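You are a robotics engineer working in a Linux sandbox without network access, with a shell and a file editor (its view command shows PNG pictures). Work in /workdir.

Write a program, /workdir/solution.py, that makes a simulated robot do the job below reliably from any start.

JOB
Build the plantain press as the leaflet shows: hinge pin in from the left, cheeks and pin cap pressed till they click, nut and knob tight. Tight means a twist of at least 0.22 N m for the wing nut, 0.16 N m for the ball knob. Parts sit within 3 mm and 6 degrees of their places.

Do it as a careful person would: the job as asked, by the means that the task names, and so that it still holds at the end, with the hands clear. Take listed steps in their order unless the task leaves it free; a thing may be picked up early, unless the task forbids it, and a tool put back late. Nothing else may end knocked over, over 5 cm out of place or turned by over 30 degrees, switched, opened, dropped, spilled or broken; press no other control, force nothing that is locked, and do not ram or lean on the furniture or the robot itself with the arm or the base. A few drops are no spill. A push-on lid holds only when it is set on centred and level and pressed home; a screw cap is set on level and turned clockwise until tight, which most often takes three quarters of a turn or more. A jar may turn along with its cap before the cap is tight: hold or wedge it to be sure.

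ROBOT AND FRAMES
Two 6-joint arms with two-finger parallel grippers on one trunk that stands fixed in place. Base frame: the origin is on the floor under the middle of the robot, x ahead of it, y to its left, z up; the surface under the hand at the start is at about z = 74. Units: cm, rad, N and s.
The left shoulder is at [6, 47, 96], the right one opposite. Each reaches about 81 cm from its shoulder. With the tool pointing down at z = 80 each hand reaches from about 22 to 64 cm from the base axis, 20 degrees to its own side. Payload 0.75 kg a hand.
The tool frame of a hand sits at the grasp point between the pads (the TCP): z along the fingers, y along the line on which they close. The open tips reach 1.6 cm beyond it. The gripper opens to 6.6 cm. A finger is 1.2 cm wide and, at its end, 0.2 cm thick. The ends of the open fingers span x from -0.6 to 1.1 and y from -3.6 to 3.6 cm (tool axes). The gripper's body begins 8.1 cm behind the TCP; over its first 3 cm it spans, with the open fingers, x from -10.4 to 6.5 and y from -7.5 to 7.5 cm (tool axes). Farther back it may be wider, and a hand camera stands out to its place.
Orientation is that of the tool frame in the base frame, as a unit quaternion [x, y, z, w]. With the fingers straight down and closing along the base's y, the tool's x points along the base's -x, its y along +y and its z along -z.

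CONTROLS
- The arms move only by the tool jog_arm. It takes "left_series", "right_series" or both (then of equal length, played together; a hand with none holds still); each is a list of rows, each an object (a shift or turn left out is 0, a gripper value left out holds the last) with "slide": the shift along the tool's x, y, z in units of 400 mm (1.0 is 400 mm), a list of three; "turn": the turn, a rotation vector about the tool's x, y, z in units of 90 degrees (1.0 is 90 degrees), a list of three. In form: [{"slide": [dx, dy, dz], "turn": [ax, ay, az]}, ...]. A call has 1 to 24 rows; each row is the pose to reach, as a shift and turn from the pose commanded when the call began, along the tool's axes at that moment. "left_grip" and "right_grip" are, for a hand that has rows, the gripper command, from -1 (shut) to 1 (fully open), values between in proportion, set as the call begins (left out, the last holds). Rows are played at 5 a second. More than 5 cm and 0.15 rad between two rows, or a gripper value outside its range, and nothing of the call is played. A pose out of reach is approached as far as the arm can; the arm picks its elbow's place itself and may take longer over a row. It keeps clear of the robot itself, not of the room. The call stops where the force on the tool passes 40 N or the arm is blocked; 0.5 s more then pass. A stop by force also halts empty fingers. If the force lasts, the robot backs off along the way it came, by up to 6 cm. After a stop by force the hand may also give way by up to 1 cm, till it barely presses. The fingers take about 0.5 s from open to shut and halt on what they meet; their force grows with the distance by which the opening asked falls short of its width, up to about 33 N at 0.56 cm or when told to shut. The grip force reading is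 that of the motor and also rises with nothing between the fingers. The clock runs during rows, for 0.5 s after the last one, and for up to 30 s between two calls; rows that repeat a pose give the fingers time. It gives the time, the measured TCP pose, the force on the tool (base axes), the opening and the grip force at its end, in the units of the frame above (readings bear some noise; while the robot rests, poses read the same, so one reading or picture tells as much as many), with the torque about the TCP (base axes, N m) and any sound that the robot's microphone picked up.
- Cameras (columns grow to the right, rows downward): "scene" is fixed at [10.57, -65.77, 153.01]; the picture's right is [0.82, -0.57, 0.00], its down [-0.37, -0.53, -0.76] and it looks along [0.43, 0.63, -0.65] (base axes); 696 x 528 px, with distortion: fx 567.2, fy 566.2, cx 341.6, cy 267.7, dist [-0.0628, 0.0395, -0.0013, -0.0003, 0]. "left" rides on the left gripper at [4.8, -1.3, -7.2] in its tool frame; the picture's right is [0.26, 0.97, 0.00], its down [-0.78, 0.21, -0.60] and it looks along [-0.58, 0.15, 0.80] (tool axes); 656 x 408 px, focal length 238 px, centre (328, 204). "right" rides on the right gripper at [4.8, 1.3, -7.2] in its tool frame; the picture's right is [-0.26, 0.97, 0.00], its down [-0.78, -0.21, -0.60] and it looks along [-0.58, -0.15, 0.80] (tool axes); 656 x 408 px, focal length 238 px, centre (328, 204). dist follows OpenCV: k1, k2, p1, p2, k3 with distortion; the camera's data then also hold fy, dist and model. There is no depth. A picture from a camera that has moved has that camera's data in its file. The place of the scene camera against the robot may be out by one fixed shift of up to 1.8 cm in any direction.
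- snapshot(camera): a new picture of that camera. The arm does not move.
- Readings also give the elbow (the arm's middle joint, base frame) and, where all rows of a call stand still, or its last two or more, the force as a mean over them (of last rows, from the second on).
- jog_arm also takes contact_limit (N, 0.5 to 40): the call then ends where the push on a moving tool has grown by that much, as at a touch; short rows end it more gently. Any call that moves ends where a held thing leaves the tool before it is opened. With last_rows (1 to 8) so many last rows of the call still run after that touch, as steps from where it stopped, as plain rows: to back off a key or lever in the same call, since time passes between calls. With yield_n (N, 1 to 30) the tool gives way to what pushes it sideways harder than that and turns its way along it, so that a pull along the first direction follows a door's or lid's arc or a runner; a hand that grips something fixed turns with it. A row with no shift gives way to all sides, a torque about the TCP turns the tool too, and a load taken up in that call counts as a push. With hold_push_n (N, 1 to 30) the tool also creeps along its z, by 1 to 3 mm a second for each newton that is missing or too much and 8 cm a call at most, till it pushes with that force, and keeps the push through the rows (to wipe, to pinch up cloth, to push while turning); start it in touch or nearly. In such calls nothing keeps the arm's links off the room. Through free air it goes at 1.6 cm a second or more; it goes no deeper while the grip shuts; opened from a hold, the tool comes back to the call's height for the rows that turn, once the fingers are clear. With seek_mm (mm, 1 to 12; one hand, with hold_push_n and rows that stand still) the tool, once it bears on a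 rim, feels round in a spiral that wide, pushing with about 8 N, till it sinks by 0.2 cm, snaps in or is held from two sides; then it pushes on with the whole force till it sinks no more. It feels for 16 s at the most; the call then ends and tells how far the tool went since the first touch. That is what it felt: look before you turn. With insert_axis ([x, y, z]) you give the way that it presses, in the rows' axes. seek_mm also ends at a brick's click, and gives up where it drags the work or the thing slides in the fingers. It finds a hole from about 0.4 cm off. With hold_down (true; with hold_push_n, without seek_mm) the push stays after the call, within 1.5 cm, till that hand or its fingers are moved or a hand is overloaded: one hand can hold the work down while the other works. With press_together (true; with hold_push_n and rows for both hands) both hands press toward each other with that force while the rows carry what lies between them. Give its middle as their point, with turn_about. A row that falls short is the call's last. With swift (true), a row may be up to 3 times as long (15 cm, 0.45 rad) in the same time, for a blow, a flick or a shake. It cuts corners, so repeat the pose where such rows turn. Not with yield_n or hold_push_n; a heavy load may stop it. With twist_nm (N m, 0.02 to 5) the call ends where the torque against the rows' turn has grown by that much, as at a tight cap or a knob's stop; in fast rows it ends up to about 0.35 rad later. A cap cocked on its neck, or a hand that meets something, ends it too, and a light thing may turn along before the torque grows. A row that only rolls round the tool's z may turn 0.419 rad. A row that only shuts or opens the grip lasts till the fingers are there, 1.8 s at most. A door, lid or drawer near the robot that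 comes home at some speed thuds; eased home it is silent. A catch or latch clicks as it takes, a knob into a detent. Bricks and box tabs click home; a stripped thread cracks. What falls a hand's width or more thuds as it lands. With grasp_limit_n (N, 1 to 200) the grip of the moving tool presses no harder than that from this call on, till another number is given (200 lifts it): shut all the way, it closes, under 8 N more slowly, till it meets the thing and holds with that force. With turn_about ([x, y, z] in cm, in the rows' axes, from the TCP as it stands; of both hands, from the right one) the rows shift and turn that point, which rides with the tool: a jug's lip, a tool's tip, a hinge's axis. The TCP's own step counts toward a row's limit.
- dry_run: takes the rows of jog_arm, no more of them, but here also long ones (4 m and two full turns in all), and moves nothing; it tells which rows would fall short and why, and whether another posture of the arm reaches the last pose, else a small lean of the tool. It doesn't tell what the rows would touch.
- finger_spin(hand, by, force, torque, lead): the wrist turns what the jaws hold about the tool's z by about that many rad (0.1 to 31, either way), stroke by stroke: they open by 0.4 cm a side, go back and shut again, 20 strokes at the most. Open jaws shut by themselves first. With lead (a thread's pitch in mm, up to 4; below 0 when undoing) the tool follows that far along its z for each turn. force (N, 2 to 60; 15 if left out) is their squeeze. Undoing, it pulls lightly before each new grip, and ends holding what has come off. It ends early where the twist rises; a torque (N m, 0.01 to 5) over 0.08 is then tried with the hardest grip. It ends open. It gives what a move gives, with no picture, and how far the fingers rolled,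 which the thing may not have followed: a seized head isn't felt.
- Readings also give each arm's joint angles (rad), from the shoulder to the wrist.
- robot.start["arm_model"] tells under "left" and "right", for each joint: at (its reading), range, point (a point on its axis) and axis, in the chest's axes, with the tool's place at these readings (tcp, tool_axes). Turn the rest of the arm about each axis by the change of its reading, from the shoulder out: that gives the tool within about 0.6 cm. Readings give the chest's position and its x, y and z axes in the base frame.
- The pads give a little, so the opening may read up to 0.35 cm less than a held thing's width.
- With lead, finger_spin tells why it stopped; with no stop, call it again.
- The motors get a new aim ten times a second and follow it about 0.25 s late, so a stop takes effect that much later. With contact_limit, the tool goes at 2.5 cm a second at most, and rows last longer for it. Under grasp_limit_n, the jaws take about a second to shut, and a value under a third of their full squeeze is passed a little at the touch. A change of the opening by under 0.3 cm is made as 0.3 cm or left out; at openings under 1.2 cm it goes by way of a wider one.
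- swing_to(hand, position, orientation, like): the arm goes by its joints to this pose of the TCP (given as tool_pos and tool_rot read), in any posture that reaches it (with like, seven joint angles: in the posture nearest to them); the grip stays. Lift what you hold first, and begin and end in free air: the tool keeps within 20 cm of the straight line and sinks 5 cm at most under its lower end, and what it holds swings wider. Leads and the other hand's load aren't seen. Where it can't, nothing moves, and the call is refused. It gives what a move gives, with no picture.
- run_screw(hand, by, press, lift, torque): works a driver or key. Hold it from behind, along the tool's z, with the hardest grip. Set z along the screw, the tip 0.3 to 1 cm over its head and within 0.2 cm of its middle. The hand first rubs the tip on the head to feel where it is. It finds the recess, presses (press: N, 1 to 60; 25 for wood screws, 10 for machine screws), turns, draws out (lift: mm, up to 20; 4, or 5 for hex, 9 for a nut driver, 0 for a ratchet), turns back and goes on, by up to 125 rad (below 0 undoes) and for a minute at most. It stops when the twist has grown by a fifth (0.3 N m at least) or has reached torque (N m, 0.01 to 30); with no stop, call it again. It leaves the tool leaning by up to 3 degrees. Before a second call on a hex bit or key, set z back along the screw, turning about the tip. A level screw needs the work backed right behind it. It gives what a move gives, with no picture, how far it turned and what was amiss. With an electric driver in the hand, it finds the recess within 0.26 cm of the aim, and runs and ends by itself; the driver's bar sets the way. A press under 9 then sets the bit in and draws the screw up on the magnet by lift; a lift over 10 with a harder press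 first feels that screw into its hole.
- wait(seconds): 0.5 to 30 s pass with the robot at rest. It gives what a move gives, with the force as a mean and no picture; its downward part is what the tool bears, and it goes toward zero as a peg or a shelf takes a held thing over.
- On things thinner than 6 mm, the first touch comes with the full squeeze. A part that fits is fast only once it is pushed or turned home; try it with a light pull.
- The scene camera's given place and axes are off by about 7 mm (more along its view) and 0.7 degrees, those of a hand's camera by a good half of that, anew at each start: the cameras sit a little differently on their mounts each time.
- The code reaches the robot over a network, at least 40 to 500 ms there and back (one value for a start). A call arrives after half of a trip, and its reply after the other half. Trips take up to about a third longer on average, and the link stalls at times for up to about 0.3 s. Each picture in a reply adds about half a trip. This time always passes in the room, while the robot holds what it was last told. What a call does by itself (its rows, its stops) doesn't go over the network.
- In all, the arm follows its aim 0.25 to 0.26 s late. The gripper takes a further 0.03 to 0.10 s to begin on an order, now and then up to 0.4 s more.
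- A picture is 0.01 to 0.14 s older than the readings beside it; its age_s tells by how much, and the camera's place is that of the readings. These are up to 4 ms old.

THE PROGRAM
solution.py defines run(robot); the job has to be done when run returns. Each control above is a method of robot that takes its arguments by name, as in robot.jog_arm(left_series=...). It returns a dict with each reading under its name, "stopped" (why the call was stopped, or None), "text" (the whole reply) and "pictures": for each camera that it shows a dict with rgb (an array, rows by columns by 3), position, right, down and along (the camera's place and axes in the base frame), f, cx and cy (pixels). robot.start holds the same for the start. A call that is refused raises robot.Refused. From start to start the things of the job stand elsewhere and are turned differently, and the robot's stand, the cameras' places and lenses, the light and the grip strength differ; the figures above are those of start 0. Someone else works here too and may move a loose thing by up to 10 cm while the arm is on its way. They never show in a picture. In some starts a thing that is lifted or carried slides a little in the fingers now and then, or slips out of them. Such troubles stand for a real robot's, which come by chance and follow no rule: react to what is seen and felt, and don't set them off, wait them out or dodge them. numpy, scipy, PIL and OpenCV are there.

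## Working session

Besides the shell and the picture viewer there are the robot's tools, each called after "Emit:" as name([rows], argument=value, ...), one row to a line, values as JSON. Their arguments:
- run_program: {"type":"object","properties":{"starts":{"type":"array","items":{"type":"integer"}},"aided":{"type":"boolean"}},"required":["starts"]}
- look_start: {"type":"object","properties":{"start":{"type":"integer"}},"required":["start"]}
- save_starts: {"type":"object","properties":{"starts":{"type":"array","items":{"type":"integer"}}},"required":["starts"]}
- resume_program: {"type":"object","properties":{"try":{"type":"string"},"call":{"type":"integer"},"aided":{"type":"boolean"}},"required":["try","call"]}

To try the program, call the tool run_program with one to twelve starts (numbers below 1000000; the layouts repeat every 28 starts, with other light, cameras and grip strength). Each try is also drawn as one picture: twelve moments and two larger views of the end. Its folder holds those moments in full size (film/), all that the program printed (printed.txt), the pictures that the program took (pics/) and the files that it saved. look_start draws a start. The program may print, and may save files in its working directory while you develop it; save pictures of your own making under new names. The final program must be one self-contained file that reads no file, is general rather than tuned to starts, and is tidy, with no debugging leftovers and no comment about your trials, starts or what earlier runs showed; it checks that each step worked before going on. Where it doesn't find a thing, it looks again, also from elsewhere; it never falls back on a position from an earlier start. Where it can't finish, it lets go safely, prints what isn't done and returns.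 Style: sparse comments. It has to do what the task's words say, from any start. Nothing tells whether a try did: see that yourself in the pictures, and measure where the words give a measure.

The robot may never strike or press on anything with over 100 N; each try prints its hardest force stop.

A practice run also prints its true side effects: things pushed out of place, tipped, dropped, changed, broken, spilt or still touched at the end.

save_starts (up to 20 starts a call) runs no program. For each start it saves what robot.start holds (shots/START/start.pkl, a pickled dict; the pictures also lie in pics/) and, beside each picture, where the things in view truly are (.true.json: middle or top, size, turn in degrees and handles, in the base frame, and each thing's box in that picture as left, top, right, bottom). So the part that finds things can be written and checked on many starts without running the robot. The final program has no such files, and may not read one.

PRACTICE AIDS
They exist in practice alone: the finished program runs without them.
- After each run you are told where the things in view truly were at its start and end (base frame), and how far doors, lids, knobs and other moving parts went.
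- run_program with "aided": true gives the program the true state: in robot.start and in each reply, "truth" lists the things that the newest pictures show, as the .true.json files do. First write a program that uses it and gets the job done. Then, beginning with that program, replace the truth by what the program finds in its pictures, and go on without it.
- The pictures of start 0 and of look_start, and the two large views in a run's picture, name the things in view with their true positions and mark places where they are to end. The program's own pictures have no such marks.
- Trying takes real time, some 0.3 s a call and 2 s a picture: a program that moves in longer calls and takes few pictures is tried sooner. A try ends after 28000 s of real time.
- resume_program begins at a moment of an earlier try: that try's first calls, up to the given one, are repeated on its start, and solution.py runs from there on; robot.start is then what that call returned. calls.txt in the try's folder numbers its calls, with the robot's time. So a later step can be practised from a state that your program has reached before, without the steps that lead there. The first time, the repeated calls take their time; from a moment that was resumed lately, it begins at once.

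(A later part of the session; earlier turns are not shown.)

```bash
cd /workdir && sed -n '/checkpoint in nut/,$p' runs/076_start91/notes.txt | grep "tighten\|above\|TROUBLE\|find nut\|spun" | cut -c1-130 | head -70;  grep "nut turned" runs/076_start91/notes.txt | awk '{printf "%s ", $6} NR%11==0{print ""}' | head -8
```

```text
[410 731s v128] find nut 0.89 [ -0.02  -0.03   0.84  -1.85   0.98 -31.97]
[412 734s v129] find nut 0.82 [  0.01  -0.01   0.83  -1.77   1.01 -32.26]
[414 738s v129] above 0.84 [-0.06  0.01 -0.81  0.01 -0.05 -0.08]
[476 852s v129] tighten 2195.56 60 0.4 0.31 1.58 -111.66
[477 853s v129] tighten 2204.07 9.8 0.49 0.4 1.62 -120.17
[478 854s v129] tighten 2207.69 5.0 0.57 0.48 1.62 -123.78
[478 854s v129] checkpoint spun nut
[486 871s v131] find nut 0.76 [  0.02   0.18   0.01   0.65   0.11 -53.03]
[523 944s v142] above 0.86 [ 0.07 -0.   -0.85 -0.04  0.07  0.14]
[585 1054s v142] tighten 2184.01 60 0.78 0.68 3.58 -21.3
[585 1054s v142] checkpoint spun knob
[690 1172s v186] TROUBLE the punch stays twisted
[700 1191s v188] find nut 0.9 [ -0.01   0.    -0.07   0.13  -0.01 -51.74]
[702 1194s v189] find nut 0.82 [ -0.02  -0.01  -0.06   0.12  -0.01 -52.02]
[705 1200s v189] above 0.0 [-0.03 -0.    0.12 -0.37  0.29 -0.13]
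[713 1220s v189] tighten 176.17 60 1.01 0.87 1.5 -135.97
[713 1220s v189] checkpoint spun nut
[721 1239s v191] find nut 0.88 [ -0.05   0.27  -0.06  -0.    -0.01 101.99]
[822 1347s v233] TROUBLE the punch stays twisted
[834 1368s v235] find nut 0.95 [ -0.01  -0.03  -0.06  -0.02  -0.02 106.13]
[836 1371s v236] find nut 0.89 [ -0.03  -0.04  -0.06  -0.02  -0.01 106.01]
[841 1380s v236] above 0.0 [-0.03 -0.01 -0.03 -0.05 -0.16  0.07]
[849 1402s v236] tighten 176.82 60 0.83 0.65 1.72 21.34
[849 1402s v236] checkpoint spun nut
[855 1410s v238] find nut 0.86 [-0.    0.3  -0.06  0.01 -0.01 97.05]
[958 1522s v280] TROUBLE the punch stays twisted
[968 1540s v282] find nut 0.89 [  0.01  -0.01  -0.06  -0.    -0.01 102.3 ]
[970 1543s v283] find nut 0.88 [ -0.03  -0.02  -0.05  -0.    -0.01 102.21]
[972 1547s v283] above 0.0 [-0.06 -0.    0.03  0.39 -0.03 -0.08]
[976 1560s v283] tighten 59.29 60 0.24 0.14 1.56 -44.76
[977 1561s v283] tighten 73.72 15.0 0.31 0.21 1.58 -59.18
[978 1563s v283] tighten 87.76 15.0 0.34 0.24 1.64 -73.23
[980 1566s v283] tighten 129.54 29.4 0.61 0.52 1.49 -115.0
[980 1566s v283] checkpoint spun nut
[988 1584s v285] find nut 0.79 [  0.01   0.32  -0.05   0.01   0.   -54.99]
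[1090 1695s v327] TROUBLE the punch stays twisted
[1102 1717s v329] find nut 0.89 [ -0.05  -0.04  -0.05   0.01  -0.01 -52.85]
[1104 1719s v330] find nut 0.8 [ -0.04  -0.05  -0.05   0.    -0.01 -53.12]
[1105 1722s v330] above 0.0 [-0.02 -0.03 -0.01 -0.12  0.02  0.18]
[1111 1739s v330] tighten 177.42 60 0.95 0.81 1.54 -138.26
[1111 1739s v330] checkpoint spun nut
[1119 1758s v332] find nut 0.85 [  0.01   0.33  -0.05   0.01  -0.   103.41]
[1217 1863s v374] TROUBLE the punch stays twisted
[1227 1882s v376] find nut 0.92 [ -0.05  -0.02  -0.05  -0.    -0.01 106.22]
[1229 1885s v377] find nut 0.89 [ -0.07  -0.03  -0.05  -0.    -0.01 106.11]
[1230 1888s v377] above 0.0 [-0.03 -0.05  0.    0.28 -0.09  0.05]
[1238 1910s v377] tighten 176.63 60 0.79 0.63 1.72 21.61
[1238 1910s v377] checkpoint spun nut
[1244 1918s v379] find nut 0.74 [  0.     0.32  -0.04   0.01  -0.   100.35]
[1348 2035s v421] TROUBLE the punch stays twisted
-0.95 0.21 -0.03 -0.06 0.27 -0.05 -0.43 0.15 -0.08 0.17 -0.0 
-0.02 0.2 0.13 -0.13 -0.03 0.03 -0.73 0.47 -0.12 0.07 0.45 
-0.07 -0.11 0.11 -0.01 -0.19 0.15 -0.26 0.06 -0.02 0.26 -0.16 
1.52 -0.05 -0.24 0.3 -0.03 -0.05 0.07 0.33 0.02 -0.18 0.01 
-0.18 0.05 -0.0 -0.07 -0.01 -0.01 0.16 0.16 0.12 -0.32 0.01 
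-0.06 0.12 -0.06 0.01 -0.24 -0.01 0.22 0.38 0.3 -0.7 0.24 
2.19 -0.1 -0.03 -0.1 0.25 0.12 -0.09 0.24 -0.15 0.11 -0.03 
-0.4 0.44 -0.16 -0.13 -0.19 0.32 0.11 0.35 -0.26 0.24 -0.21 
```

```bash
cd /workdir && ls && wc -l src/*.py && cat build.sh && cat m5.py && cat src/g_job.py
```

```text
D.pkl
__pycache__
b1.py
b2.py
b3.py
b4.py
b5.py
bm.py
build.sh
cal.py
dbg.py
dev.py
e1.py
e2.py
e3.py
e4.py
fb.py
fd2.py
fd3.py
ff.pkl
ff.py
fitdims.py
fitdims2.py
g1.py
g2.py
g3.py
h1.py
h2.py
k2.py
k3.py
k4.py
k5.py
k6.py
kin.py
lay.py
lt.py
m1.py
m2.py
m3.py
m4.py
m5.py
m6.py
m7.py
m8.py
mont.py
ns.py
p1.py
p2.py
p3.py
pics
q1.py
q2.py
q3.py
q4.py
r1.py
r2.py
r3.py
raw.py
runs
sh2.py
shots
show.py
solution.py
src
src_bak053
src_bak056
src_bak060
src_bak061
src_bak062
src_bak065
src_bak071
st.py
start0
sub.py
sup.py
t1.py
t10.py
t11.py
t2.py
t3.py
t4.py
t5.py
t6.py
t7.py
t8.py
t9.py
tr.py
v
zoom.py
  124 src/a_geom.py
   94 src/b_models.py
  246 src/c_vision.py
  229 src/d_arm.py
  180 src/e_scene.py
   82 src/f_plan.py
  829 src/g_job.py
 1784 total
#!/bin/bash
# usage: build.sh [main file [run checkpoint]]   (no argument: final program)
cd /workdir
if [ -n "$1" ]; then
  cat src/[a-y]_*.py dbg.py $1 > solution.py
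  if [ -n "$2" ]; then python3 - "$2" "$3" <<'P'
import sys,glob,pickle,zlib,base64
f=glob.glob(f'/workdir/runs/{sys.argv[1]}*/ck_{sys.argv[2]}.pkl')[-1];b=open(f,'rb').read()
open('/workdir/solution.py','a').write('\nCHECKPOINT = %r\n'%base64.b64encode(zlib.compress(b)).decode())
print(f.split('/')[-2],'call',pickle.loads(b)[0])
P
  else echo 'CHECKPOINT = None' >> solution.py; fi
else cat src/[a-y]_*.py | grep -v '^ *\(note\|checkpoint\)(' > solution.py; fi
python3 -m py_compile solution.py
[ -n "$4" ] && echo "FROM = '$4'" >> solution.py; true
def main(robot):
    if CHECKPOINT: S=restore(robot,Job);skip=FROM
    else: S=Job(robot);skip=None
    if 'PREP' in globals(): exec(PREP)
    for name,step,part in S.steps():
        if name==skip: skip=None
        if skip: continue
        if not S.persist(step,part): note('GAVE UP',name);break
        checkpoint(S,name);note('DONE',name)
        if name==globals().get('UNTIL'): break


def spins(axis, angles):
    return [turn(axis, a) for a in angles]


AS_IS, TWOFOLD, SQUARE, ROUND = (spins('z', range(0, 360, step)) for step in (360, 180, 90, 20))
# How far a held part may have sunk, and by how much it may have swivelled.
SLIPS = [(0, swivel) for swivel in (0, 5, -5, 11, -11, 19, -19)] + [(sunk, 0) for sunk in (0.3, 0.6, 0.9, 1.3, -0.3)]
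FOOT, PIN_END = (0, 0, 0), (0, -7.9, 0)
PITCH, SPIN_OPENING, PUNCH_PLAY = 0.125, 5.6, 6.5
LEVER_REST = shift(-10.2, 4.8, 2.45) @ turn('z', 90)
TORQUES = {'nut': 0.45, 'knob': 0.34}
ON_LEVER = ('lever', 'punch', 'washer', 'nut', 'knob')
# Part: hand, point to pinch, width there, heading of the hand, turns that leave it alike, the way it goes in,
# how far from its seat it is let go, and the rims on that way: how far from the seat each is met, and by which point.
Handling = namedtuple('Handling', 'side point width yaw turns way short rims')
HANDLING = {
    'right cheek': Handling('left', (0, 0, 5.0), 1.4, 0, TWOFOLD, DOWNWARD, 0.2, [(1.5, FOOT)]),
    'left cheek': Handling('left', (0, 0, 5.0), 1.4, 0, TWOFOLD, DOWNWARD, 0.2, [(1.5, FOOT)]),
    'cup': Handling('left', (0, 0, 1.5), 5.8, 0, ROUND, DOWNWARD, 0, [(0.6, FOOT)]),
    'stop': Handling('left', (0, 0, 2.9), 2.2, 0, ROUND, DOWNWARD, 0, [(1.3, FOOT)]),
    'punch': Handling('left', (0, 0, 3.75), 1.2, 0, SQUARE, DOWNWARD, 0, [(1.4, FOOT)]),
    'lever': Handling('left', (-0.3, 0, 0.8), 3.6, 0, AS_IS, DOWNWARD, 0, [(4.3, FOOT), (3.0, (7.5, 0, 0)), (1.8, FOOT)]),
    'pin': Handling('left', (0, 0.8, -0.1), 1.8, -90, spins('y', range(-30, 31, 10)), (0, -1, 0), 0.3,
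                    [(7.9, PIN_END), (6.4, FOOT), (2.7, FOOT)]),
    'cap': Handling('right', (0, -0.9, 0.17), 2.0, 90, spins('y', range(-30, 31, 10)), (0, 1, 0), 0.4, [(1.1, FOOT)]),
    'washer': Handling('right', (0, 0, 0.25), 2.7, 0, ROUND, DOWNWARD, 0.7, [(2.0, FOOT)]),
    'nut': Handling('right', (0, 0, 0.85), 1.7, 90, TWOFOLD, DOWNWARD, 0.9, [(1.5, FOOT)]),
    'knob': Handling('right', (0, 0, 2.75), 3.7, 0, ROUND, DOWNWARD, 0.9, [(1.6, FOOT)]),
}
# The share of its edges that a part must show, where that differs from the others'.
LEAST_SEEN = {'lever': 0.65, 'pin': 0.35, 'nut': 0.3}
# Where a part that has fallen over is pinched, if not at its usual point.
WAISTS = {'punch': (0, 0, 2.25), 'nut': (0, 0, 1.65), 'knob': (0, 0, 3.15)}
# Hand: the face on the hinge's axis that it pushes, and its heading, lean, opening and pushing point for that.
Pushing = namedtuple('Pushing', 'face yaw tilt width point')
PUSHING = {'left': Pushing((8.5, 4.5, 6.9), -90, 45, 0, np.array([-0.6, 0, 1.6])),
           'right': Pushing((8.5, -5.5, 7.0), 90, 20, 0.6, np.array([-0.85, 0, -0.4]))}
# Where to try next when a part misses its hole: along the camera's line of sight, and across it.
MISSES = [(0, 0), (0, 0), (0.14, 0), (-0.14, 0), (0, 0.12), (0, -0.12), (0.28, 0), (-0.28, 0)]
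VIEWPOINTS = [(50, 27, 100, 15, 5), (42, 14, 102, 10, 10), (54, 38, 100, 0, 10), (34, 24, 100, 30, -10)]


def fallen(pose):
    return pose[2, 2] < 0.75


def footprint_gap(place, others):
    base = np.c_[outline(box(24, 12, (0.5, 0.6), 'green'), 13)[:, :2], np.full(13 * 12, 0.5)]
    return distance(carry(flat(*place), base), others)


class Job(Scene):
    righting, jammed, twisted = False, False, PUNCH_PLAY

    def park(self, arm):
        s = 1 if arm is self.left else -1
        self.travel(arm, hand(34, 38 * s, 98, -15 * s))

    def clear_way(self, arm):
        other = self.other(arm)
        if abs(other.pose[1, 3]) < 33 and not other.busy:
            self.park(other)

    def travel(self, arm, goal):
        if norm((goal - arm.pose)[:2, 3]) < 4 and angle(inv(goal) @ arm.pose) < 15:
            arm.move(goal)
        else:
            arm.move(*waypoints(arm, raised(arm, arm.pose), raised(arm, goal)), goal)

    def see(self, arm, holder, view=None, loose=()):
        pose = self.look(arm, holder, view, loose)
        if pose is None:
            raise Trouble(f'the {holder} is not to be seen')
        return pose

    def hunt(self, arm, holder):
        s = 1 if arm is self.left else -1
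        for x, y, z, yaw, tilt in VIEWPOINTS:
            self.travel(arm, hand(x, s * y, z, -s * yaw, tilt))
            if self.look(arm, holder) is not None:
                note(holder, self.state[self.slots(holder)])
                return
        raise Trouble(f'the {holder} is nowhere to be seen')

    def survey(self):
        for arm, s in ((self.right, -1), (self.left, 1)):
            arm.take_over()
            arm.move(hand(40, s * 30, 98, -s * 10, -5))
            self.calibrate(arm)
            arm.grip(FULL_OPENING, 1)
        self.hunt(self.right, 'lever board')
        self.park(self.right)
        self.hunt(self.left, 'press board')
        self.hunt(self.left, 'base')

    def next_drag(self, goal_x):
        """The next short shift of the base between the boards, toward where both hands reach it."""
        x, y, yaw = self.state[self.slots('base')]
        boards = sum((box(25, 24, (-9, 9), 'oak').at(self.pose(b)) for b in HOLDERS[1:]), Shape())
        dx = max(goal_x - x, -5.0)

        def cost(dy):
            gaps = [footprint_gap((x + s * dx, y + dy, yaw), boards) for s in (1, 1.7)]
            return sum(max(2.0 - g, 0) ** 2 for g in gaps) + 0.5 * abs(y + dy - 6) + 0.1 * dy ** 2

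        return np.array([dx, min(np.linspace(-0.4, 0.4, 9) * dx, key=cost), 0])

    def draw_base_near(self):
        """Hooks the shut fingers into the round recess and pulls."""
        arm, tip = self.left, np.array([0.6, 0, 1.55])

        def hook(place):
            lean = shift(*place) @ turn('x', -15)
            return within_reach(arm, [lean @ hand(0, 0, 0, 0, tilt) @ shift(*-tip) for tilt in range(-6, 42, 2)])

        def recess(height, x=0.0):
            return carry(base, [1, 0, height]) + [x, 0, 0]

        base = self.pose('base')
        goal_x = TRUNK_FRONT + 5.5 - carry(turn('z', heading(base)), SHAPES['base'].corners())[:, 0].min()
        arm.grip(0)
        self.travel(arm, pulled_in(arm, hook(recess(12))))
        for height in (5.5, 3.2, 1.3):
            base = self.see(arm, 'base')
            arm.move(hook(recess(height, -0.9)), pace=0.8, free=height > 3)
        for _ in range(30):
            base = self.see(arm, 'base')
            step = self.next_drag(goal_x)
            note('drag', dg(base)[[0, 1, 5]], step, carry(inv(base) @ arm.pose, tip))
            if step[0] > -1.0 or carry(inv(base) @ arm.pose, tip)[2] > 2.4:
                break
            along = step / norm(step)
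            free, wall, end = (arm.joints(hook(recess(1.35) + s), arm.q) for s in (0.6 * along, 1.5 * along, 1.7 * along + step))
            pull = along * min(17, 6.2 / norm(arm.forward(wall)[1][:3] @ (arm.leaning(wall, along) - arm.leaning(wall, 0 * along))))
            stroke = [(0, 0.4), (0, 0.8)] + [(s, 1) for s in np.linspace(0, 1, 15)] + [(1, 1), (1, 0.6), (0.9, 0.2)]
            arm.play([arm.leaning(free, 4 * DOWNWARD)] * 3
                     + [arm.leaning(wall + s * (end - wall), k * pull + DOWNWARD) for s, k in stroke])
            self.state[self.slots('base')[:2]] = (carry(arm.pose, tip) - 1.3 * along - base[:3, 0])[:2]
            self.unsure('base', 0.7, 2)
        arm.move(shift(x=0.6) @ arm.pose, shift(0.6, 0, 10) @ arm.pose, pace=1.5, free=False)
        if self.see(arm, 'base')[0, 3] > goal_x + 2:
            raise Trouble('the base has not come near')
        note('base', self.state[self.slots('base')])

    def seat_of(self, part):
        if part in HOSTS:
            host, point = HOSTS[part]
            return shift(*carry(self.sits[host][1], point))
        return shift(*PARTS[part][2])

    def off_seat(self, part):
        """How far the part still has to go, and how far it is off that line."""
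        miss = (self.seat_of(part) - inv(self.pose('base')) @ self.whereabouts(part))[:3, 3]
        return miss @ HANDLING[part].way, norm(np.cross(miss, HANDLING[part].way))

    def place_of(self, part):
        return self.pose('base') @ self.seat_of(part)

    def release_of(self, part):
        return self.place_of(part) @ shift(*np.multiply(HANDLING[part].way, -HANDLING[part].short))

    def obstacles(self, part, near):
        solids = self.things([part]) + ROOM
        return Shape(s for s in solids.solids if (s[0] @ np.r_[near, 1]).max() < 18)

    def best_turn(self, arm, part, pose, grip, width, turns):
        """The strain and the turn of a round or square part with which the hand comes at it most easily."""
        points, obstacles = gripper(arm, width), self.obstacles(part, pose[:3, 3])
        return min(((strain(arm, pose @ T @ grip, points, obstacles), T) for T in turns), key=lambda t: t[0])

    def above_floor(self, pose, grip):
        """The grip, raised as far as the fingertips need to stay off what the part lies on."""
        tips = carry(pose @ grip, fingers(1, (0,)).corners())
        lift = self.floor(carry(pose @ grip, [PINCH])[:, :2])[0] + 0.05 - tips[:, 2].min()
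        return inv(pose) @ shift(z=max(lift, 0)) @ pose @ grip

    def plan_grip(self, arm, part, place):
        """The hand's pose on the part that suits both picking and placing, and the strain of picking it so."""
        how, pose, options = HANDLING[part], self.whereabouts(part), []
        for tilt in range(0 if how.way is DOWNWARD else 16, 45, 4):
            grip = self.above_floor(pose, grip_pose(how.point, how.yaw, tilt))
            first, T = self.best_turn(arm, part, pose, grip, min(how.width + 1.6, FULL_OPENING), how.turns)
            second, _ = self.best_turn(arm, part, place, grip, how.width + 0.8, ROUND if part == 'nut' else how.turns)
            options.append((first + second + (tilt / 30) ** 2, T @ grip, first, tilt, second))
        best = min(options, key=lambda t: t[0])
        note('grip', part, *best[2:])
        return best[1:3]

    def free_spot(self, *arms):
        """A place on the bare table that is handy for these arms."""
        def cost(point):
            gap = min(norm(np.maximum(abs(carry(inv(self.pose(h)), point)) - SHAPES[h].corners().max(0), 0)[:2]) for h in HOLDERS)
            return max(9 - gap, 0) ** 2 + 0.1 * abs(point[1]) + max(0.3 * (norm((point - a.points[1])[:2]) - 38) for a in arms) ** 2

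        return min((np.array([x, y, TABLE]) for x in range(28, 53, 2) for y in range(-44, 61, 2)), key=cost)

    def plan_rest(self, arm, part, spot, grip, width, tilt):
        """How to put a part down at a spot, as upright as the hand can turn it: the strain and the pose.
        Given the tilt at which it was taken, it may also be laid down as it lay, with a better heading."""
        how, options, obstacles = HANDLING[part], [], self.obstacles(part, spot)
        upright, points = np.degrees(np.arctan2(-grip[2, 0], -grip[2, 2])), gripper(arm, min(width + 1.6, FULL_OPENING))
        for lean in {np.clip(upright, -most, most) for most in range(36, 73, 6)} | {upright if tilt is None else tilt}:
            for yaw in range(0, 360, 20):
                rest = shift(*spot) @ laid_down(part, hand(0, 0, 0, yaw, lean) @ inv(grip))
                cost = 14 if lean == tilt != upright else 0.5 * abs(upright - lean)
                if fallen(rest) or how.way is not DOWNWARD:
                    cost += 2 * askew(getattr(self, how.side), spot, rest[:3, :3] @ ((0, 0, 1) if fallen(rest) else how.way))
                options.append((cost + strain(arm, rest @ grip, points, obstacles), rest))
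        return min(options, key=lambda t: t[0])

    def plan_turning(self, part, at_once):
        """For a part that lies awkwardly: the arm, grip, width and tilt with which it is best put right."""
        pose, owner, options = self.whereabouts(part), getattr(self, HANDLING[part].side), []
        spots = {arm: self.free_spot(arm, owner) for arm in (self.left, self.right)}
        point = carry(pose, (WAISTS.get(part) if fallen(pose) else None) or HANDLING[part].point)
        lying = abs(pose[2, 2]) < 0.7
        toward = np.degrees(np.angle(complex(*pose[:2, 2 if lying else 0])))
        for yaw in toward + np.arange(0, 360, 180 if lying else 30 if HANDLING[part].turns is ROUND else 90):
            width = np.ptp(carry(turn('z', -yaw) @ pose, SHAPES[part].corners())[:, 1])
            for tilt in range(-42, 50, 7) if width < 6.1 else ():
                grip = self.above_floor(pose, inv(pose) @ grip_pose(point, yaw, tilt) @ shift(z=0.3))
                for arm in spots:
                    cost = self.best_turn(arm, part, pose, grip, min(width + 1.6, FULL_OPENING), AS_IS)[0]
                    options.append((cost + 10 * (arm is not owner), arm, grip, width, tilt))
        best = np.inf, None
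        for cost, arm, grip, width, tilt in sorted(options, key=lambda t: t[0]):
            if cost < min(best[0], 70):
                plan = grip, width, None if at_once else tilt
                best = min(best, (cost + self.plan_rest(arm, part, spots[arm], *plan)[0], (arm, *plan)), key=lambda t: t[0])
        if best[1] is None:
            raise Lost(f'the {part} lies out of reach', part, pose)
< truncated lines 358-627 >
... """Notes that a part is home; the punch and the lever have some play there."""
        seat, sits = self.seat_of(part), self.sits[part][1]
        if part in ON_LEVER:
            seat = shift(*sits[:2, 3], seat[2, 3]) @ turn('z', heading(sits))
        self.sits[part] = 'base', seat
        self.home.add(part)

    def in_place(self, part):
        if part not in self.sits or fallen(self.sits[part][1]):
            return False
        to_go, aside = self.off_seat(part)
        return abs(to_go) < HANDLING[part].short + 0.45 and aside < 0.45

    def clicked(self):
        return 'snap' in self.left.heard + self.right.heard

    def mount(self, part):
        arm = getattr(self, HANDLING[part].side)
        if part == 'lever' and part in self.load('lever board'):
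            self.overlook(self.right, self.pose('base')[:3, 3], [16])
            self.take(self.right, part, *self.prepare(self.right, part, self.pose('base') @ LEVER_REST))
        if self.right.held == 'lever':
            self.lay_lever(self.right)
        hold = None if arm.held else self.prepare(arm, part, self.release_of(part))
        if part == 'cap' and not self.left.busy:
            self.touch(self.left)
            self.seated('pin')
        if hold:
            self.take(arm, part, *hold)
        checkpoint(self, 'got ' + part)
        self.insert(arm, part)
        for force in (8, 12, 16):
            if part == 'cap' and not self.clicked():
                self.squeeze(force)
        self.let_go(arm)
        if not self.in_place(part):
            raise Trouble(f'the {part} is not in its place')

    def press_cheek(self, part):
        arm = self.left
        arm.grip(0)
        top = self.see(arm, 'base') @ self.seat_of(part) @ shift(z=8.0)
        top = within_reach(arm, [top @ hand(0, 0, 0, 0, tilt) @ shift(*-FINGERTIP) for tilt in range(0, 40, 2)])
        arm.move(shift(z=0.5) @ top, pace=0.5)
        arm.settle(shift(z=0.5) @ top, FINGERTIP, DOWNWARD, 0.1)
        arm.move(top, pace=0.2, free=False)
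        q = arm.q
        for force in range(16, 70, 8):
            if self.clicked() or arm.play([arm.leaning(q, k * force * DOWNWARD) for k in (0.8, 0.9, 1, 1)]):
                break
            note('press', force, arm.force, dg(inv(top) @ arm.pose))
        arm.move(shift(z=2) @ top, pace=1.0)
        if not self.clicked():
            raise Trouble(f'the {part} has not clicked')

    def off_hinge(self, arm):
        """Where the hand's pushing point is, from the middle of the face that it is to push."""
        how = PUSHING[arm.side]
        return carry(inv(self.pose('base')) @ arm.pose, how.point) - how.face

    def touch(self, arm):
        """Lays the fingers against the pin's head or the cap."""
        def pose(distance):
            bearing = turn('z', how.yaw) @ hand(-distance, 0, 0, 0, how.tilt) @ shift(*-how.point)
            return base @ shift(*how.face) @ turn('y', -lean) @ bearing

        how, base = PUSHING[arm.side], self.pose('base')
        way = base[:3, :3] @ turn('z', how.yaw)[:3, 0]
        for lean in range(0, 40, 5):
            if arm.stretch(pose(0)) < REACH - 2:
                break
        arm.grip(how.width)
        self.travel(arm, pulled_in(arm, shift(z=4) @ pose(2.0)))
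        arm.move(pose(1.4), pace=1.0)
        base = self.see(arm, 'base')
        arm.settle(pose(0.8), how.point, way, 0.1)
        arm.move(pose(0), pace=0.25, free=False)
        arm.play([arm.leaning(arm.q, force * way) for force in (2, 4, 5, 5, 3, 2)])
        arm.busy = True
        self.see(arm, 'base')
        note('touch', arm.side, arm.force, self.off_hinge(arm))

    def back_off(self, arm):
        if arm.busy:
            away = np.sign(PUSHING[arm.side].face[1]) * self.pose('base')[:3, 1]
            arm.busy = False
            arm.move(shift(*1.8 * away) @ arm.pose, shift(*2.2 * away) @ shift(z=4) @ arm.pose, pace=1.0, free=False)

    def squeeze(self, force):
        """The hands push toward each other along the hinge, for a moment."""
        way = self.pose('base')[:3, 1]
        pulse = np.maximum(force - np.array([30, 20, 10, 0, 0, 10, 20, 30, 40]), 2)
        poses = {arm: [arm.forward(arm.leaning(arm.q, f * s * way))[0] for f in pulse]
                 for arm, s in ((self.left, -1), (self.right, 1))}
        reply = self.robot.jog_arm(**{arm.side + '_series': arm.rows(rows) for arm, rows in poses.items()})
        for arm, rows in poses.items():
            arm.after(reply, rows[-1])
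        note('squeeze', force, self.off_hinge(self.left), self.off_hinge(self.right))

    def press_cap(self):
        """One hand bears on the pin's head, the other on the cap."""
        for force in (18, 22, 25, 28, 31, 34, 36, 36):
            if self.clicked():
                break
            for arm in (self.left, self.right):
                if not arm.busy or norm(self.off_hinge(arm)) > 0.6:
                    self.back_off(arm)
                    self.touch(arm)
            self.squeeze(force)
        self.back_off(self.right)
        self.back_off(self.left)
        if not self.clicked():
            raise Trouble('the cap has not clicked')

    def screw_down(self, part, slacken=False):
        """Spins a part that sits on its stud, half a turn to each grip, and tightens it."""
        arm, how, torque = self.left, HANDLING[part], TORQUES[part]
        self.clear_way(arm)
        grip = shift(z=how.point[2] - 0.1) @ hand(0, 0, 0, how.yaw) @ shift(z=-PINCH[2])
        pose = self.pose('base') @ self.sits[part][1]
        grip = self.best_turn(arm, part, pose, grip, SPIN_OPENING, how.turns)[1] @ grip
        arm.grip(SPIN_OPENING, 1)
        self.travel(arm, shift(z=8) @ pose @ grip)
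        for height in (3.5, 0):
            pose, sits = self.find(arm, part), self.sits[part][1]
            above = max((sits - self.seat_of(part))[2, 3], 0)
            seat = pose @ inv(sits) @ shift(*sits[:3, 3] + above * DOWNWARD) @ turn('z', heading(sits))
            arm.move(shift(z=above + height) @ seat @ grip, pace=0.8)
        arm.settle(shift(z=above) @ seat @ grip, (0, 0, PINCH[2]), DOWNWARD, 0.09)
        note('above', above, dg(inv(seat @ grip) @ arm.pose))
        lowest = arm.joints(seat @ grip, arm.q)
        rise = arm.joints(shift(z=1) @ seat @ grip, lowest) - lowest
        lead, turned, drags, step = 0.6 * np.eye(6)[1] * arm.slack[1, 1], 0, [0.1], 60

        def roll(degrees, wait, **options):
            wanted = lowest + rise * max(above - PITCH * turned / 360, 0)
            arm.roll(np.r_[(wanted + arm.slack[:, 0] + lead)[:5], arm.q[5]], degrees, wait, **options)
            return wanted - arm.q

        if slacken and arm.q[5] > 0.6:
            roll(180, 1)
        arm.grip(0)
        if slacken:
            roll(-130, 1, pace=7)
        for _ in range(int(6 * above / PITCH) + 36):
            spent = arm.q[5] < (-1.4 if step == 60 else -2.6)
            if spent or arm.width < how.width - 0.5:
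                miss = roll(-180 if spent else 0, 2, **arm.opening(SPIN_OPENING))
                lead = np.clip(lead + 0.6 * miss, -arm.slack[:, 1], arm.slack[:, 1])
                note('back', turned, (arm.pose - seat @ grip)[2, 3] - max(above - PITCH * turned / 360, 0), carry(inv(seat) @ arm.pose, (0, 0, 1.2))[:2], np.array(drags[-3:]))
                roll(0, 3, **arm.opening(0))
            before = arm.q[5]
            roll(step, 1, pace=23 if above - PITCH * turned / 360 > 0.16 else 7, twist_nm=0.15)
            turned += np.degrees(before - arm.q[5])
            excess = (arm.moment[2] - np.median(drags)) * (arm.width > how.width - 0.5)
            note('tighten' if excess > 0.1 else 'spin', turned, step, arm.moment[2], excess, arm.width, np.degrees(arm.q[5]))
            if excess >= torque:
                break
            if excess > 0.1:
                step = np.clip(70 * (torque - excess), 5, 15)
            else:
                step = min(2 * step, 60)
                drags.append(arm.moment[2])
        checkpoint(self, 'spun ' + part)
        arm.play([arm.q + arm.slack[:, 0]] * 2)
        self.sits[part] = 'base', self.seat_of(part) @ turn('z', heading(inv(self.pose('base')) @ arm.pose @ inv(grip)))
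        arm.grip(SPIN_OPENING)
        arm.move(shift(z=4.5) @ arm.pose, pace=1.2)
        self.find_lever()
        self.find(arm, part)
        if excess < torque or (self.sits[part][1] - self.seat_of(part))[2, 3] > 0.25:
            raise Trouble(f'the {part} is not tight')

    def find_lever(self):
        """Looks along the lever from over its free end; returns how far that end is off the middle."""
        arm = self.left
        self.travel(arm, self.pose('base') @ hand(-9, 0, 19, 0, 0))
        self.find(arm, 'lever')
        return (self.seat_of('knob') - shift(*PARTS['knob'][2]))[1, 3]

    def swing(self, degrees):
        """Notes that the lever has turned within the hinge's play, with all that sits on it."""
        about = shift(8.5) @ turn('z', degrees) @ shift(-8.5)
        self.sits.update({part: ('base', about @ self.sits[part][1]) for part in ON_LEVER})

    def nut_turned(self, arm):
        """How far the nut has turned on the lever since it was last seen."""
        view, before = self.snap(arm), self.whereabouts('lever')
        lever, share = self.sight(arm, view, 'lever', before, spreads((0.2, 0.3, 0.1), (0.5, 0.5, 4)), 28)
        if share < 0.6:
            return 0
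        seat = lever @ inv(before) @ self.whereabouts('nut')
        self.swing(heading(inv(before) @ lever))
        nut, share = self.sight(arm, view, 'nut', seat, spreads((0.1, 0.1, 0.05), (0.3, 0.3, 5)), 12)
        turned = heading(inv(seat) @ nut) * (share > 0.25)
        self.sits['nut'] = 'base', self.sits['nut'][1] @ turn('z', turned)
        note('nut turned', turned, share, heading(self.sits['lever'][1]), arm.moment[2], arm.width, np.degrees(arm.q[5]))
        return turned

    def square_punch(self):
        """The nut has twisted the punch to the end of its play. Pinched by its disc, it is turned back, and the nut with it."""
        arm = self.left
        grip = shift(*PARTS['punch'][2]) @ hand(0, 0, 1.75, -12) @ shift(*-FINGERTIP)
        arm.grip(FULL_OPENING, 1)
        self.travel(arm, shift(z=9) @ self.pose('base') @ grip)
        for height in (4, 0):
            goal = self.see(arm, 'base', None, ON_LEVER) @ grip
            arm.move(shift(z=height) @ goal, pace=0.8)
            self.nut_turned(arm)
        arm.settle(goal, FINGERTIP, DOWNWARD, 0.08)
        arm.grip(0, 5)
        self.nut_turned(arm)
        for _ in range(8):
            if self.twisted > 1.5:
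                arm.roll(arm.q + arm.slack[:, 0], -5, 1)
                self.twisted -= self.nut_turned(arm)
        arm.grip(FULL_OPENING)
        arm.move(shift(z=7) @ goal, pace=1.2)

    def straighten_lever(self):
        """Tightening swings the lever aside within its play; fingers that shut about the knob's place bring it back."""
        arm = self.left
        grip = shift(*PARTS['knob'][2]) @ hand(0, 0, 2.7) @ shift(*-PINCH)
        arm.grip(FULL_OPENING, 1)
        for _ in range(4):
            aside = self.find_lever()
            note('aside', aside)
            if abs(aside) < 0.15:
                return
            arm.move(shift(z=3) @ self.pose('base') @ grip, pace=1.2)
            goal = self.see(arm, 'base', None, ON_LEVER) @ grip
            arm.move(goal, pace=0.8)
            arm.settle(goal, PINCH, DOWNWARD, 0.05)
            arm.grip(3.4, 5)
            arm.grip(FULL_OPENING)
            arm.move(shift(z=4) @ goal, pace=1.2)
            self.swing(np.degrees(aside / 19.3))
        raise Trouble('the lever stays askew')

    def true_up(self):
        """Squares the punch and the lever. A punch that would not turn is first freed by slackening the nut."""
        if self.jammed:
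            self.screw_down('nut', slacken=True)
            self.twisted = PUNCH_PLAY
        for _ in range(3):
            if self.twisted > 2.5:
                self.square_punch()
        self.jammed = self.twisted > 2.5
        self.straighten_lever()
        if self.jammed:
            raise Trouble('the punch stays twisted')

    def fit(self, part):
        for stray in list(self.lost):
            self.locate(stray)
        if part == 'lever' != self.left.held and 'punch' not in self.home:
            self.fit('punch')
        # Only the fingers can set the punch's stem square to the lever.
        if part == 'punch' or not self.in_place(part):
            self.mount(part)
            checkpoint(self, 'in ' + part)
        if 'cheek' in part:
            self.press_cheek(part)
        elif part == 'cap':
            self.press_cap()
        elif part in TORQUES:
            self.screw_down(part)
        if part != 'pin':
            self.seated(part)

    def withdraw(self):
        for arm in (self.right, self.left):
            self.back_off(arm)
            self.park(arm)

    def empty_hands(self):
        for arm in (self.left, self.right):
            if arm.held == 'lever':
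                self.home.discard('punch')
                self.lay_lever(arm)
            elif arm.held:
                self.put_down(arm)
        self.withdraw()

    def regroup(self, regrip):
        """After a mishap, both hands draw back and look afresh."""
        for arm in (self.left, self.right):
            arm.take_over()
        self.withdraw()
        if regrip or self.righting:
            self.empty_hands()
        if 'base' in self.found and not self.lost and not self.left.held:
            self.left.grip(FULL_OPENING, 1)
            self.hunt(self.left, 'base')

    def persist(self, step, part=None):
        for attempt in range(6):
            try:
                if attempt:
                    self.regroup(attempt % 2 == 0)
                step(*[part] if part else [])
                return True
            except (Trouble, ValueError, LookupError, self.robot.Refused) as trouble:
                print(f'Trouble: {trouble}')
                if isinstance(trouble, Lost) and trouble.part not in self.home:
                    self.sits.pop(trouble.part, None)
                    self.lost[trouble.part] = trouble.pose
                note('TROUBLE' if isinstance(trouble, Trouble) else traceback.format_exc(), trouble)
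                checkpoint(self, f'trouble {part} {attempt}')
        return False

    def steps(self):
        return ([('finding the things', self.survey, None), ('drawing the base near', self.draw_base_near, None)]
                + [(part, self.fit, part) for part in PARTS]
                + [('truing up', self.true_up, None), ('clearing the hands', self.withdraw, None)])


def run(robot):
    job = Job(robot)
    steps = job.steps()
    while steps and job.persist(*steps[0][1:]):
        steps.pop(0)
    if steps:
        job.persist(job.empty_hands)
        print('Not done:', ', '.join(name for name, _, _ in steps))
    else:
        print('The press is built.')
```

```bash
cd /workdir && cat src/d_arm.py
```

```text
class Trouble(Exception):
    pass


class Lost(Trouble):
    """A part is no longer where it was thought to be."""

    def __init__(self, text, part, pose):
        super().__init__(text)
        self.part, self.pose = part, pose


DOWN = turn('y', 180)
JOINTS = [0, 1, 3, 4, 5, 6]
FINE_JOINTS = [1, 3, 4]
STIFFNESS = np.array([70, 265, 227, 35, 58, 25.0])
FULL_OPENING = 6.6


def hand(x, y, z, yaw=0.0, tilt=0.0):
    """Tool pose with the fingers down, leaning by tilt toward the heading yaw, where its camera looks."""
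    return shift(x, y, z) @ turn('z', yaw) @ turn('y', -tilt) @ DOWN


class Arm:
    """Moves in true poses: it makes up for the joints' offsets (fix) and for their friction (slack)."""

    def __init__(self, robot, side):
        self.robot, self.side = robot, side
        model, chest = robot.start['arm_model'][side], np.array(robot.start['chest position'])
        self.zero, self.limits = np.array(model['at'])[JOINTS], np.array(model['range'])[JOINTS]
        self.points = np.array(model['point'])[JOINTS] + chest
        self.axes = np.array(model['axis'])[JOINTS]
        self.axes /= norm(self.axes, axis=1)[:, None]
        self.tool = frame(*np.array(model['tool_axes']), model['tcp'] + chest)
        self.fix = np.zeros(9)
        self.slack = np.c_[[0, -18, -8, 0, 0, 0], [5.5, 13, 7, 2, 2.5, 5]] * 1e-3
        self.doubt = np.array([np.diag([3e-3 + 0.3 * abs(sag), 0.2 * band]) ** 2 for sag, band in self.slack])
        self.held, self.in_hand, self.gripped, self.busy, self.heard, self.snags = None, None, None, False, '', []
        self.read(robot.start)
        self.aim = self.forward(self.q)[0]
        picture = robot.start['pictures'][side]
        self.mount = inv(self.aim) @ View(picture, None).pose
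        self.grey = table_tone(picture['rgb'])

    def forward(self, q):
        T, axes, points = np.eye(4), [], []
        for axis, point, change in zip(self.axes, self.points, q - self.zero):
            axes.append(T[:3, :3] @ axis)
            points.append(carry(T, point))
            T = T @ shift(*point) @ twist(np.r_[0, 0, 0, axis * change]) @ shift(*-point)
        T = T @ self.tool
        return T, np.c_[np.cross(axes, T[:3, 3] - points), axes].T

    def backward(self, goal, q):
        scale = np.r_[1, 1, 1, 20, 20, 20]
        for _ in range(25):
            T, jacobian = self.forward(q)
            error, jacobian = scale * np.r_[goal[:3, 3] - T[:3, 3], untwist(goal @ inv(T))[3:]], scale[:, None] * jacobian
            if norm(error) < 1e-3:
                break
            step = np.linalg.solve(jacobian.T @ jacobian + 0.02 * np.eye(6), jacobian.T @ error)
            q = q + step / max(1, abs(step).max() / 0.3)
        return q

    def posture(self, goal):
        """Rough joints for a pose, with the elbow up and the wrist not flipped."""
        x, y, z = carry(goal, [0, 0, -20]) - self.points[1]
        bearing, rise, fold = np.arctan2(y, x), np.arctan2(z, np.hypot(x, y)), np.arccos(min(norm([x, y, z]) / 60.6, 1))
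        forearm = Rotation.from_euler('ZY', [bearing, np.pi / 2 - rise + fold])
        roll, pitch, spin = (forearm.inv() * Rotation.from_matrix(goal[:3, :3])).as_euler('ZYZ')
        sense = self.axes[0, 2]
        return np.array([sense * bearing, 1.375 - rise - fold, 0.196 + 2 * fold, sense * roll, pitch, sense * spin])

    def joints(self, goal, near):
        return self.backward(shift(*-self.fix[6:]) @ goal, near + self.fix[:6]) - self.fix[:6]

    def true_pose(self, q, fix):
        return shift(*fix[6:]) @ self.forward(q + fix[:6])[0]

    @property
    def pose(self):
        return self.true_pose(self.q, self.fix)

    def stretch(self, goal):
        """Distance from the shoulder to the wrist; the straight arm has 60.6."""
        return norm(carry(goal, [0, 0, -20]) - self.points[1] - self.fix[6:])

    def read(self, reply):
        key = self.side + '_'
        T = shift(*reply[key + 'tool_pos'])
        T[:3, :3] = Rotation.from_quat(reply[key + 'tool_rot']).as_matrix()
        self.q = self.backward(T, np.array(reply[key + 'joint angles'])[JOINTS])
        self.width = reply[key + 'width']
        self.force = np.array(reply.get(key + 'mean force', reply[key + 'ft_force']))
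        self.moment = np.array(reply[key + 'moment'])
        self.heard += ' '.join(line for line in reply['text'].splitlines() if line.startswith('heard'))

    def rows(self, poses):
        rows = [untwist(inv(self.aim) @ T) for T in poses]
        return [{'slide': (v[:3] / 40).tolist(), 'turn': (v[3:] / (np.pi / 2)).tolist()} for v in rows]

    def poses(self, aims):
        poses = [self.aim]
        for q in aims:
            last, T = poses[-1], self.forward(q)[0]
            step = untwist(inv(last) @ T)
            count = int(max(norm(step[:3]) / 4.5, norm(step[3:]) / 0.14)) + 1
            poses += [between(last, T, s / count) for s in range(1, count + 1)]
        return np.array(poses[1:])

    def after(self, reply, aim):
        self.read(reply)
        self.aim = aim
        if reply['stopped']:
            self.take_over()
        if self.held and self.width < 0.4:
            part, self.held = self.held, None
            raise Lost(f'the {part} has left the fingers', part, self.pose @ self.in_hand)
        return reply['stopped']

    def take_over(self):
        """Makes the commanded pose a known one; rows count from it."""
        q = self.q + self.slack[:, 0]
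        self.aim = self.forward(q)[0]
        self.read(self.robot.swing_to(hand=self.side, position=self.aim[:3, 3].tolist(), like=np.insert(q, 2, 0).tolist(),
                                      orientation=Rotation.from_matrix(self.aim[:3, :3]).as_quat().tolist()))

    def play(self, aims, **options):
        """Sends joint aims, at most 24 to a call. Returns why they were stopped, or None."""
        poses = self.poses(aims)
        for part in np.array_split(poses, -(-len(poses) // 24)):
            stopped = self.after(self.robot.jog_arm(**{self.side + '_series': self.rows(part)}, **options), part[-1])
            if stopped:
                return stopped

    def path(self, goals, pace):
        """Joint aims along straight lines, each ahead of its joint by the friction; also the last joints."""
        start, q, way, aims = self.pose, self.q, np.zeros(6), []
        for goal in goals:
            move = untwist(inv(start) @ goal)
            count = int(max(norm(move[:3]) / pace, norm(move[3:]) / 0.08, 0) * 1.25) + 1
            for s in np.arange(1, count + 1) / count:
                q, last = self.joints(between(start, goal, s - 0.25 * np.sin(2 * np.pi * s) / (2 * np.pi)), q), q
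                way = np.clip(way + (q - last) / 1.5e-3, -1, 1)
                aims.append(q + self.slack[:, 0] + way * self.slack[:, 1])
            start = goal
        if norm(self.true_pose(q, self.fix)[:3, 3] - start[:3, 3]) > 0.5:
            raise Trouble(f'the {self.side} hand cannot reach {start[:3, 3].round()}')
        return aims, q, way

    def learn(self, q, way, travel, noise):
        """Updates each joint's sag and friction from how far it fell short of q."""
        self.doubt[:, 0, 0] += (2e-4 + min(travel, 0.7) * np.array([1, 5, 3, 2, 2, 1]) * 1e-3) ** 2
        self.doubt[:, 1, 1] += (0.02 * self.slack[:, 1]) ** 2
        for j in np.flatnonzero(abs(way) == 1):
            h = np.array([1, way[j]])
            gain = self.doubt[j] @ h / (h @ self.doubt[j] @ h + noise ** 2)
            self.slack[j] += gain * np.clip(q[j] - self.q[j], -0.015, 0.015)
            self.doubt[j] -= np.outer(gain, h @ self.doubt[j])

    def move(self, *goals, pace=2.5, free=True):
        """Goes through the goals at pace cm to a row; free means that nothing should be touched."""
        aims, q, way = self.path(goals, pace)
        travel = abs(q - self.q).max()
        rest = q + self.slack[:, 0] + 0.3 * way * self.slack[:, 1]
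        stopped = self.play(aims + [aims[-1], rest])
        if free and stopped:
            raise Trouble(f'the {self.side} hand has met something')
        if free:
            self.learn(q, way, travel, 2.5e-3 if pace < 1.3 else 5e-3)

    def swings(self, point):
        """How a point of the tool moves with each joint."""
        T, jacobian = self.forward(self.q + self.fix[:6])
        return jacobian[:3] + np.cross(jacobian[3:].T, T[:3, :3] @ point).T

    def fine_step(self, point, step):
        """Turns of the shoulder and the wrist that shift this point of the tool; the other joints stay stuck."""
        jacobian, change = self.swings(point)[:, FINE_JOINTS], np.zeros(6)
        change[FINE_JOINTS] = np.linalg.solve(jacobian.T @ jacobian + 4 * np.eye(3), jacobian.T @ step)
        return change

    def creep(self, change):
        lead, still = np.where(abs(change) > 8e-4, np.sign(change), 0) * self.slack[:, 1], self.q + self.slack[:, 0]
        count = 2 + int(abs(change).max() / 6e-3)
        aims = [still + lead + change * s / count for s in range(1, count + 1)]
        return self.play(aims + [aims[-1], aims[-1] - 0.7 * lead])

    def settle(self, goal, point, way, within):
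        """Brings a point of the tool to its place, most exactly across the direction way."""
        place = carry(goal, point)
        for attempt in range(6):
            miss = place - carry(self.pose, point)
            if attempt and norm(miss) > 1.0:
                raise Trouble(f'the {self.side} hand is held up')
            if norm(miss) > 0.35 or angle(inv(goal) @ self.pose) > 1.0:
                self.move(goal, pace=0.5)
            elif norm(miss - 0.7 * (miss @ way) * way / (way @ way)) > within:
                self.creep(self.fine_step(point, miss))
            else:
                break

    def leaning(self, q, force):
        """Joint aims that press with this force (base axes) on what holds the tool at q."""
        push = self.forward(q)[1][:3].T @ force / 100 / STIFFNESS
        return q + self.slack[:, 0] + push

    def stir(self, point, place, way, force, radius):
        """Presses lightly along way while a point of the tool circles about a place."""
        across = np.linalg.svd(way[None])[2][1:]
        off = across.T @ across @ (place - carry(self.pose, point))
        start = self.leaning(self.q, force * way)
        start += np.clip((start - self.q - self.slack[:, 0]) / 2e-3, -1, 1) * self.slack[:, 1]
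        circles = [radius * (0.3 + 0.7 * s) * np.array([np.cos(19 * s), np.sin(19 * s)]) for s in np.linspace(0, 1, 21)]
        return self.play([start + self.fine_step(point, off + c @ across) for c in circles] + [start, start])

    def opening(self, width):
        return {self.side + '_grip': float(np.clip(2 * width / FULL_OPENING - 1, -1, 1))}

    def grip(self, width, rows=4):
        return self.play([self.q + self.slack[:, 0]] * rows, **self.opening(width))

    def roll(self, q, degrees, wait, pace=23, **options):
        """Holds the joint aims q for some rows, then turns the hand clockwise, at pace degrees to a row."""
        start, count = self.forward(q)[0], int(abs(degrees) / pace) + 1
        poses = [start] * wait + [start @ turn('z', degrees * s / count) for s in range(1, count + 1)]
        return self.after(self.robot.jog_arm(**{self.side + '_series': self.rows(poses)}, **options), poses[-1])
```

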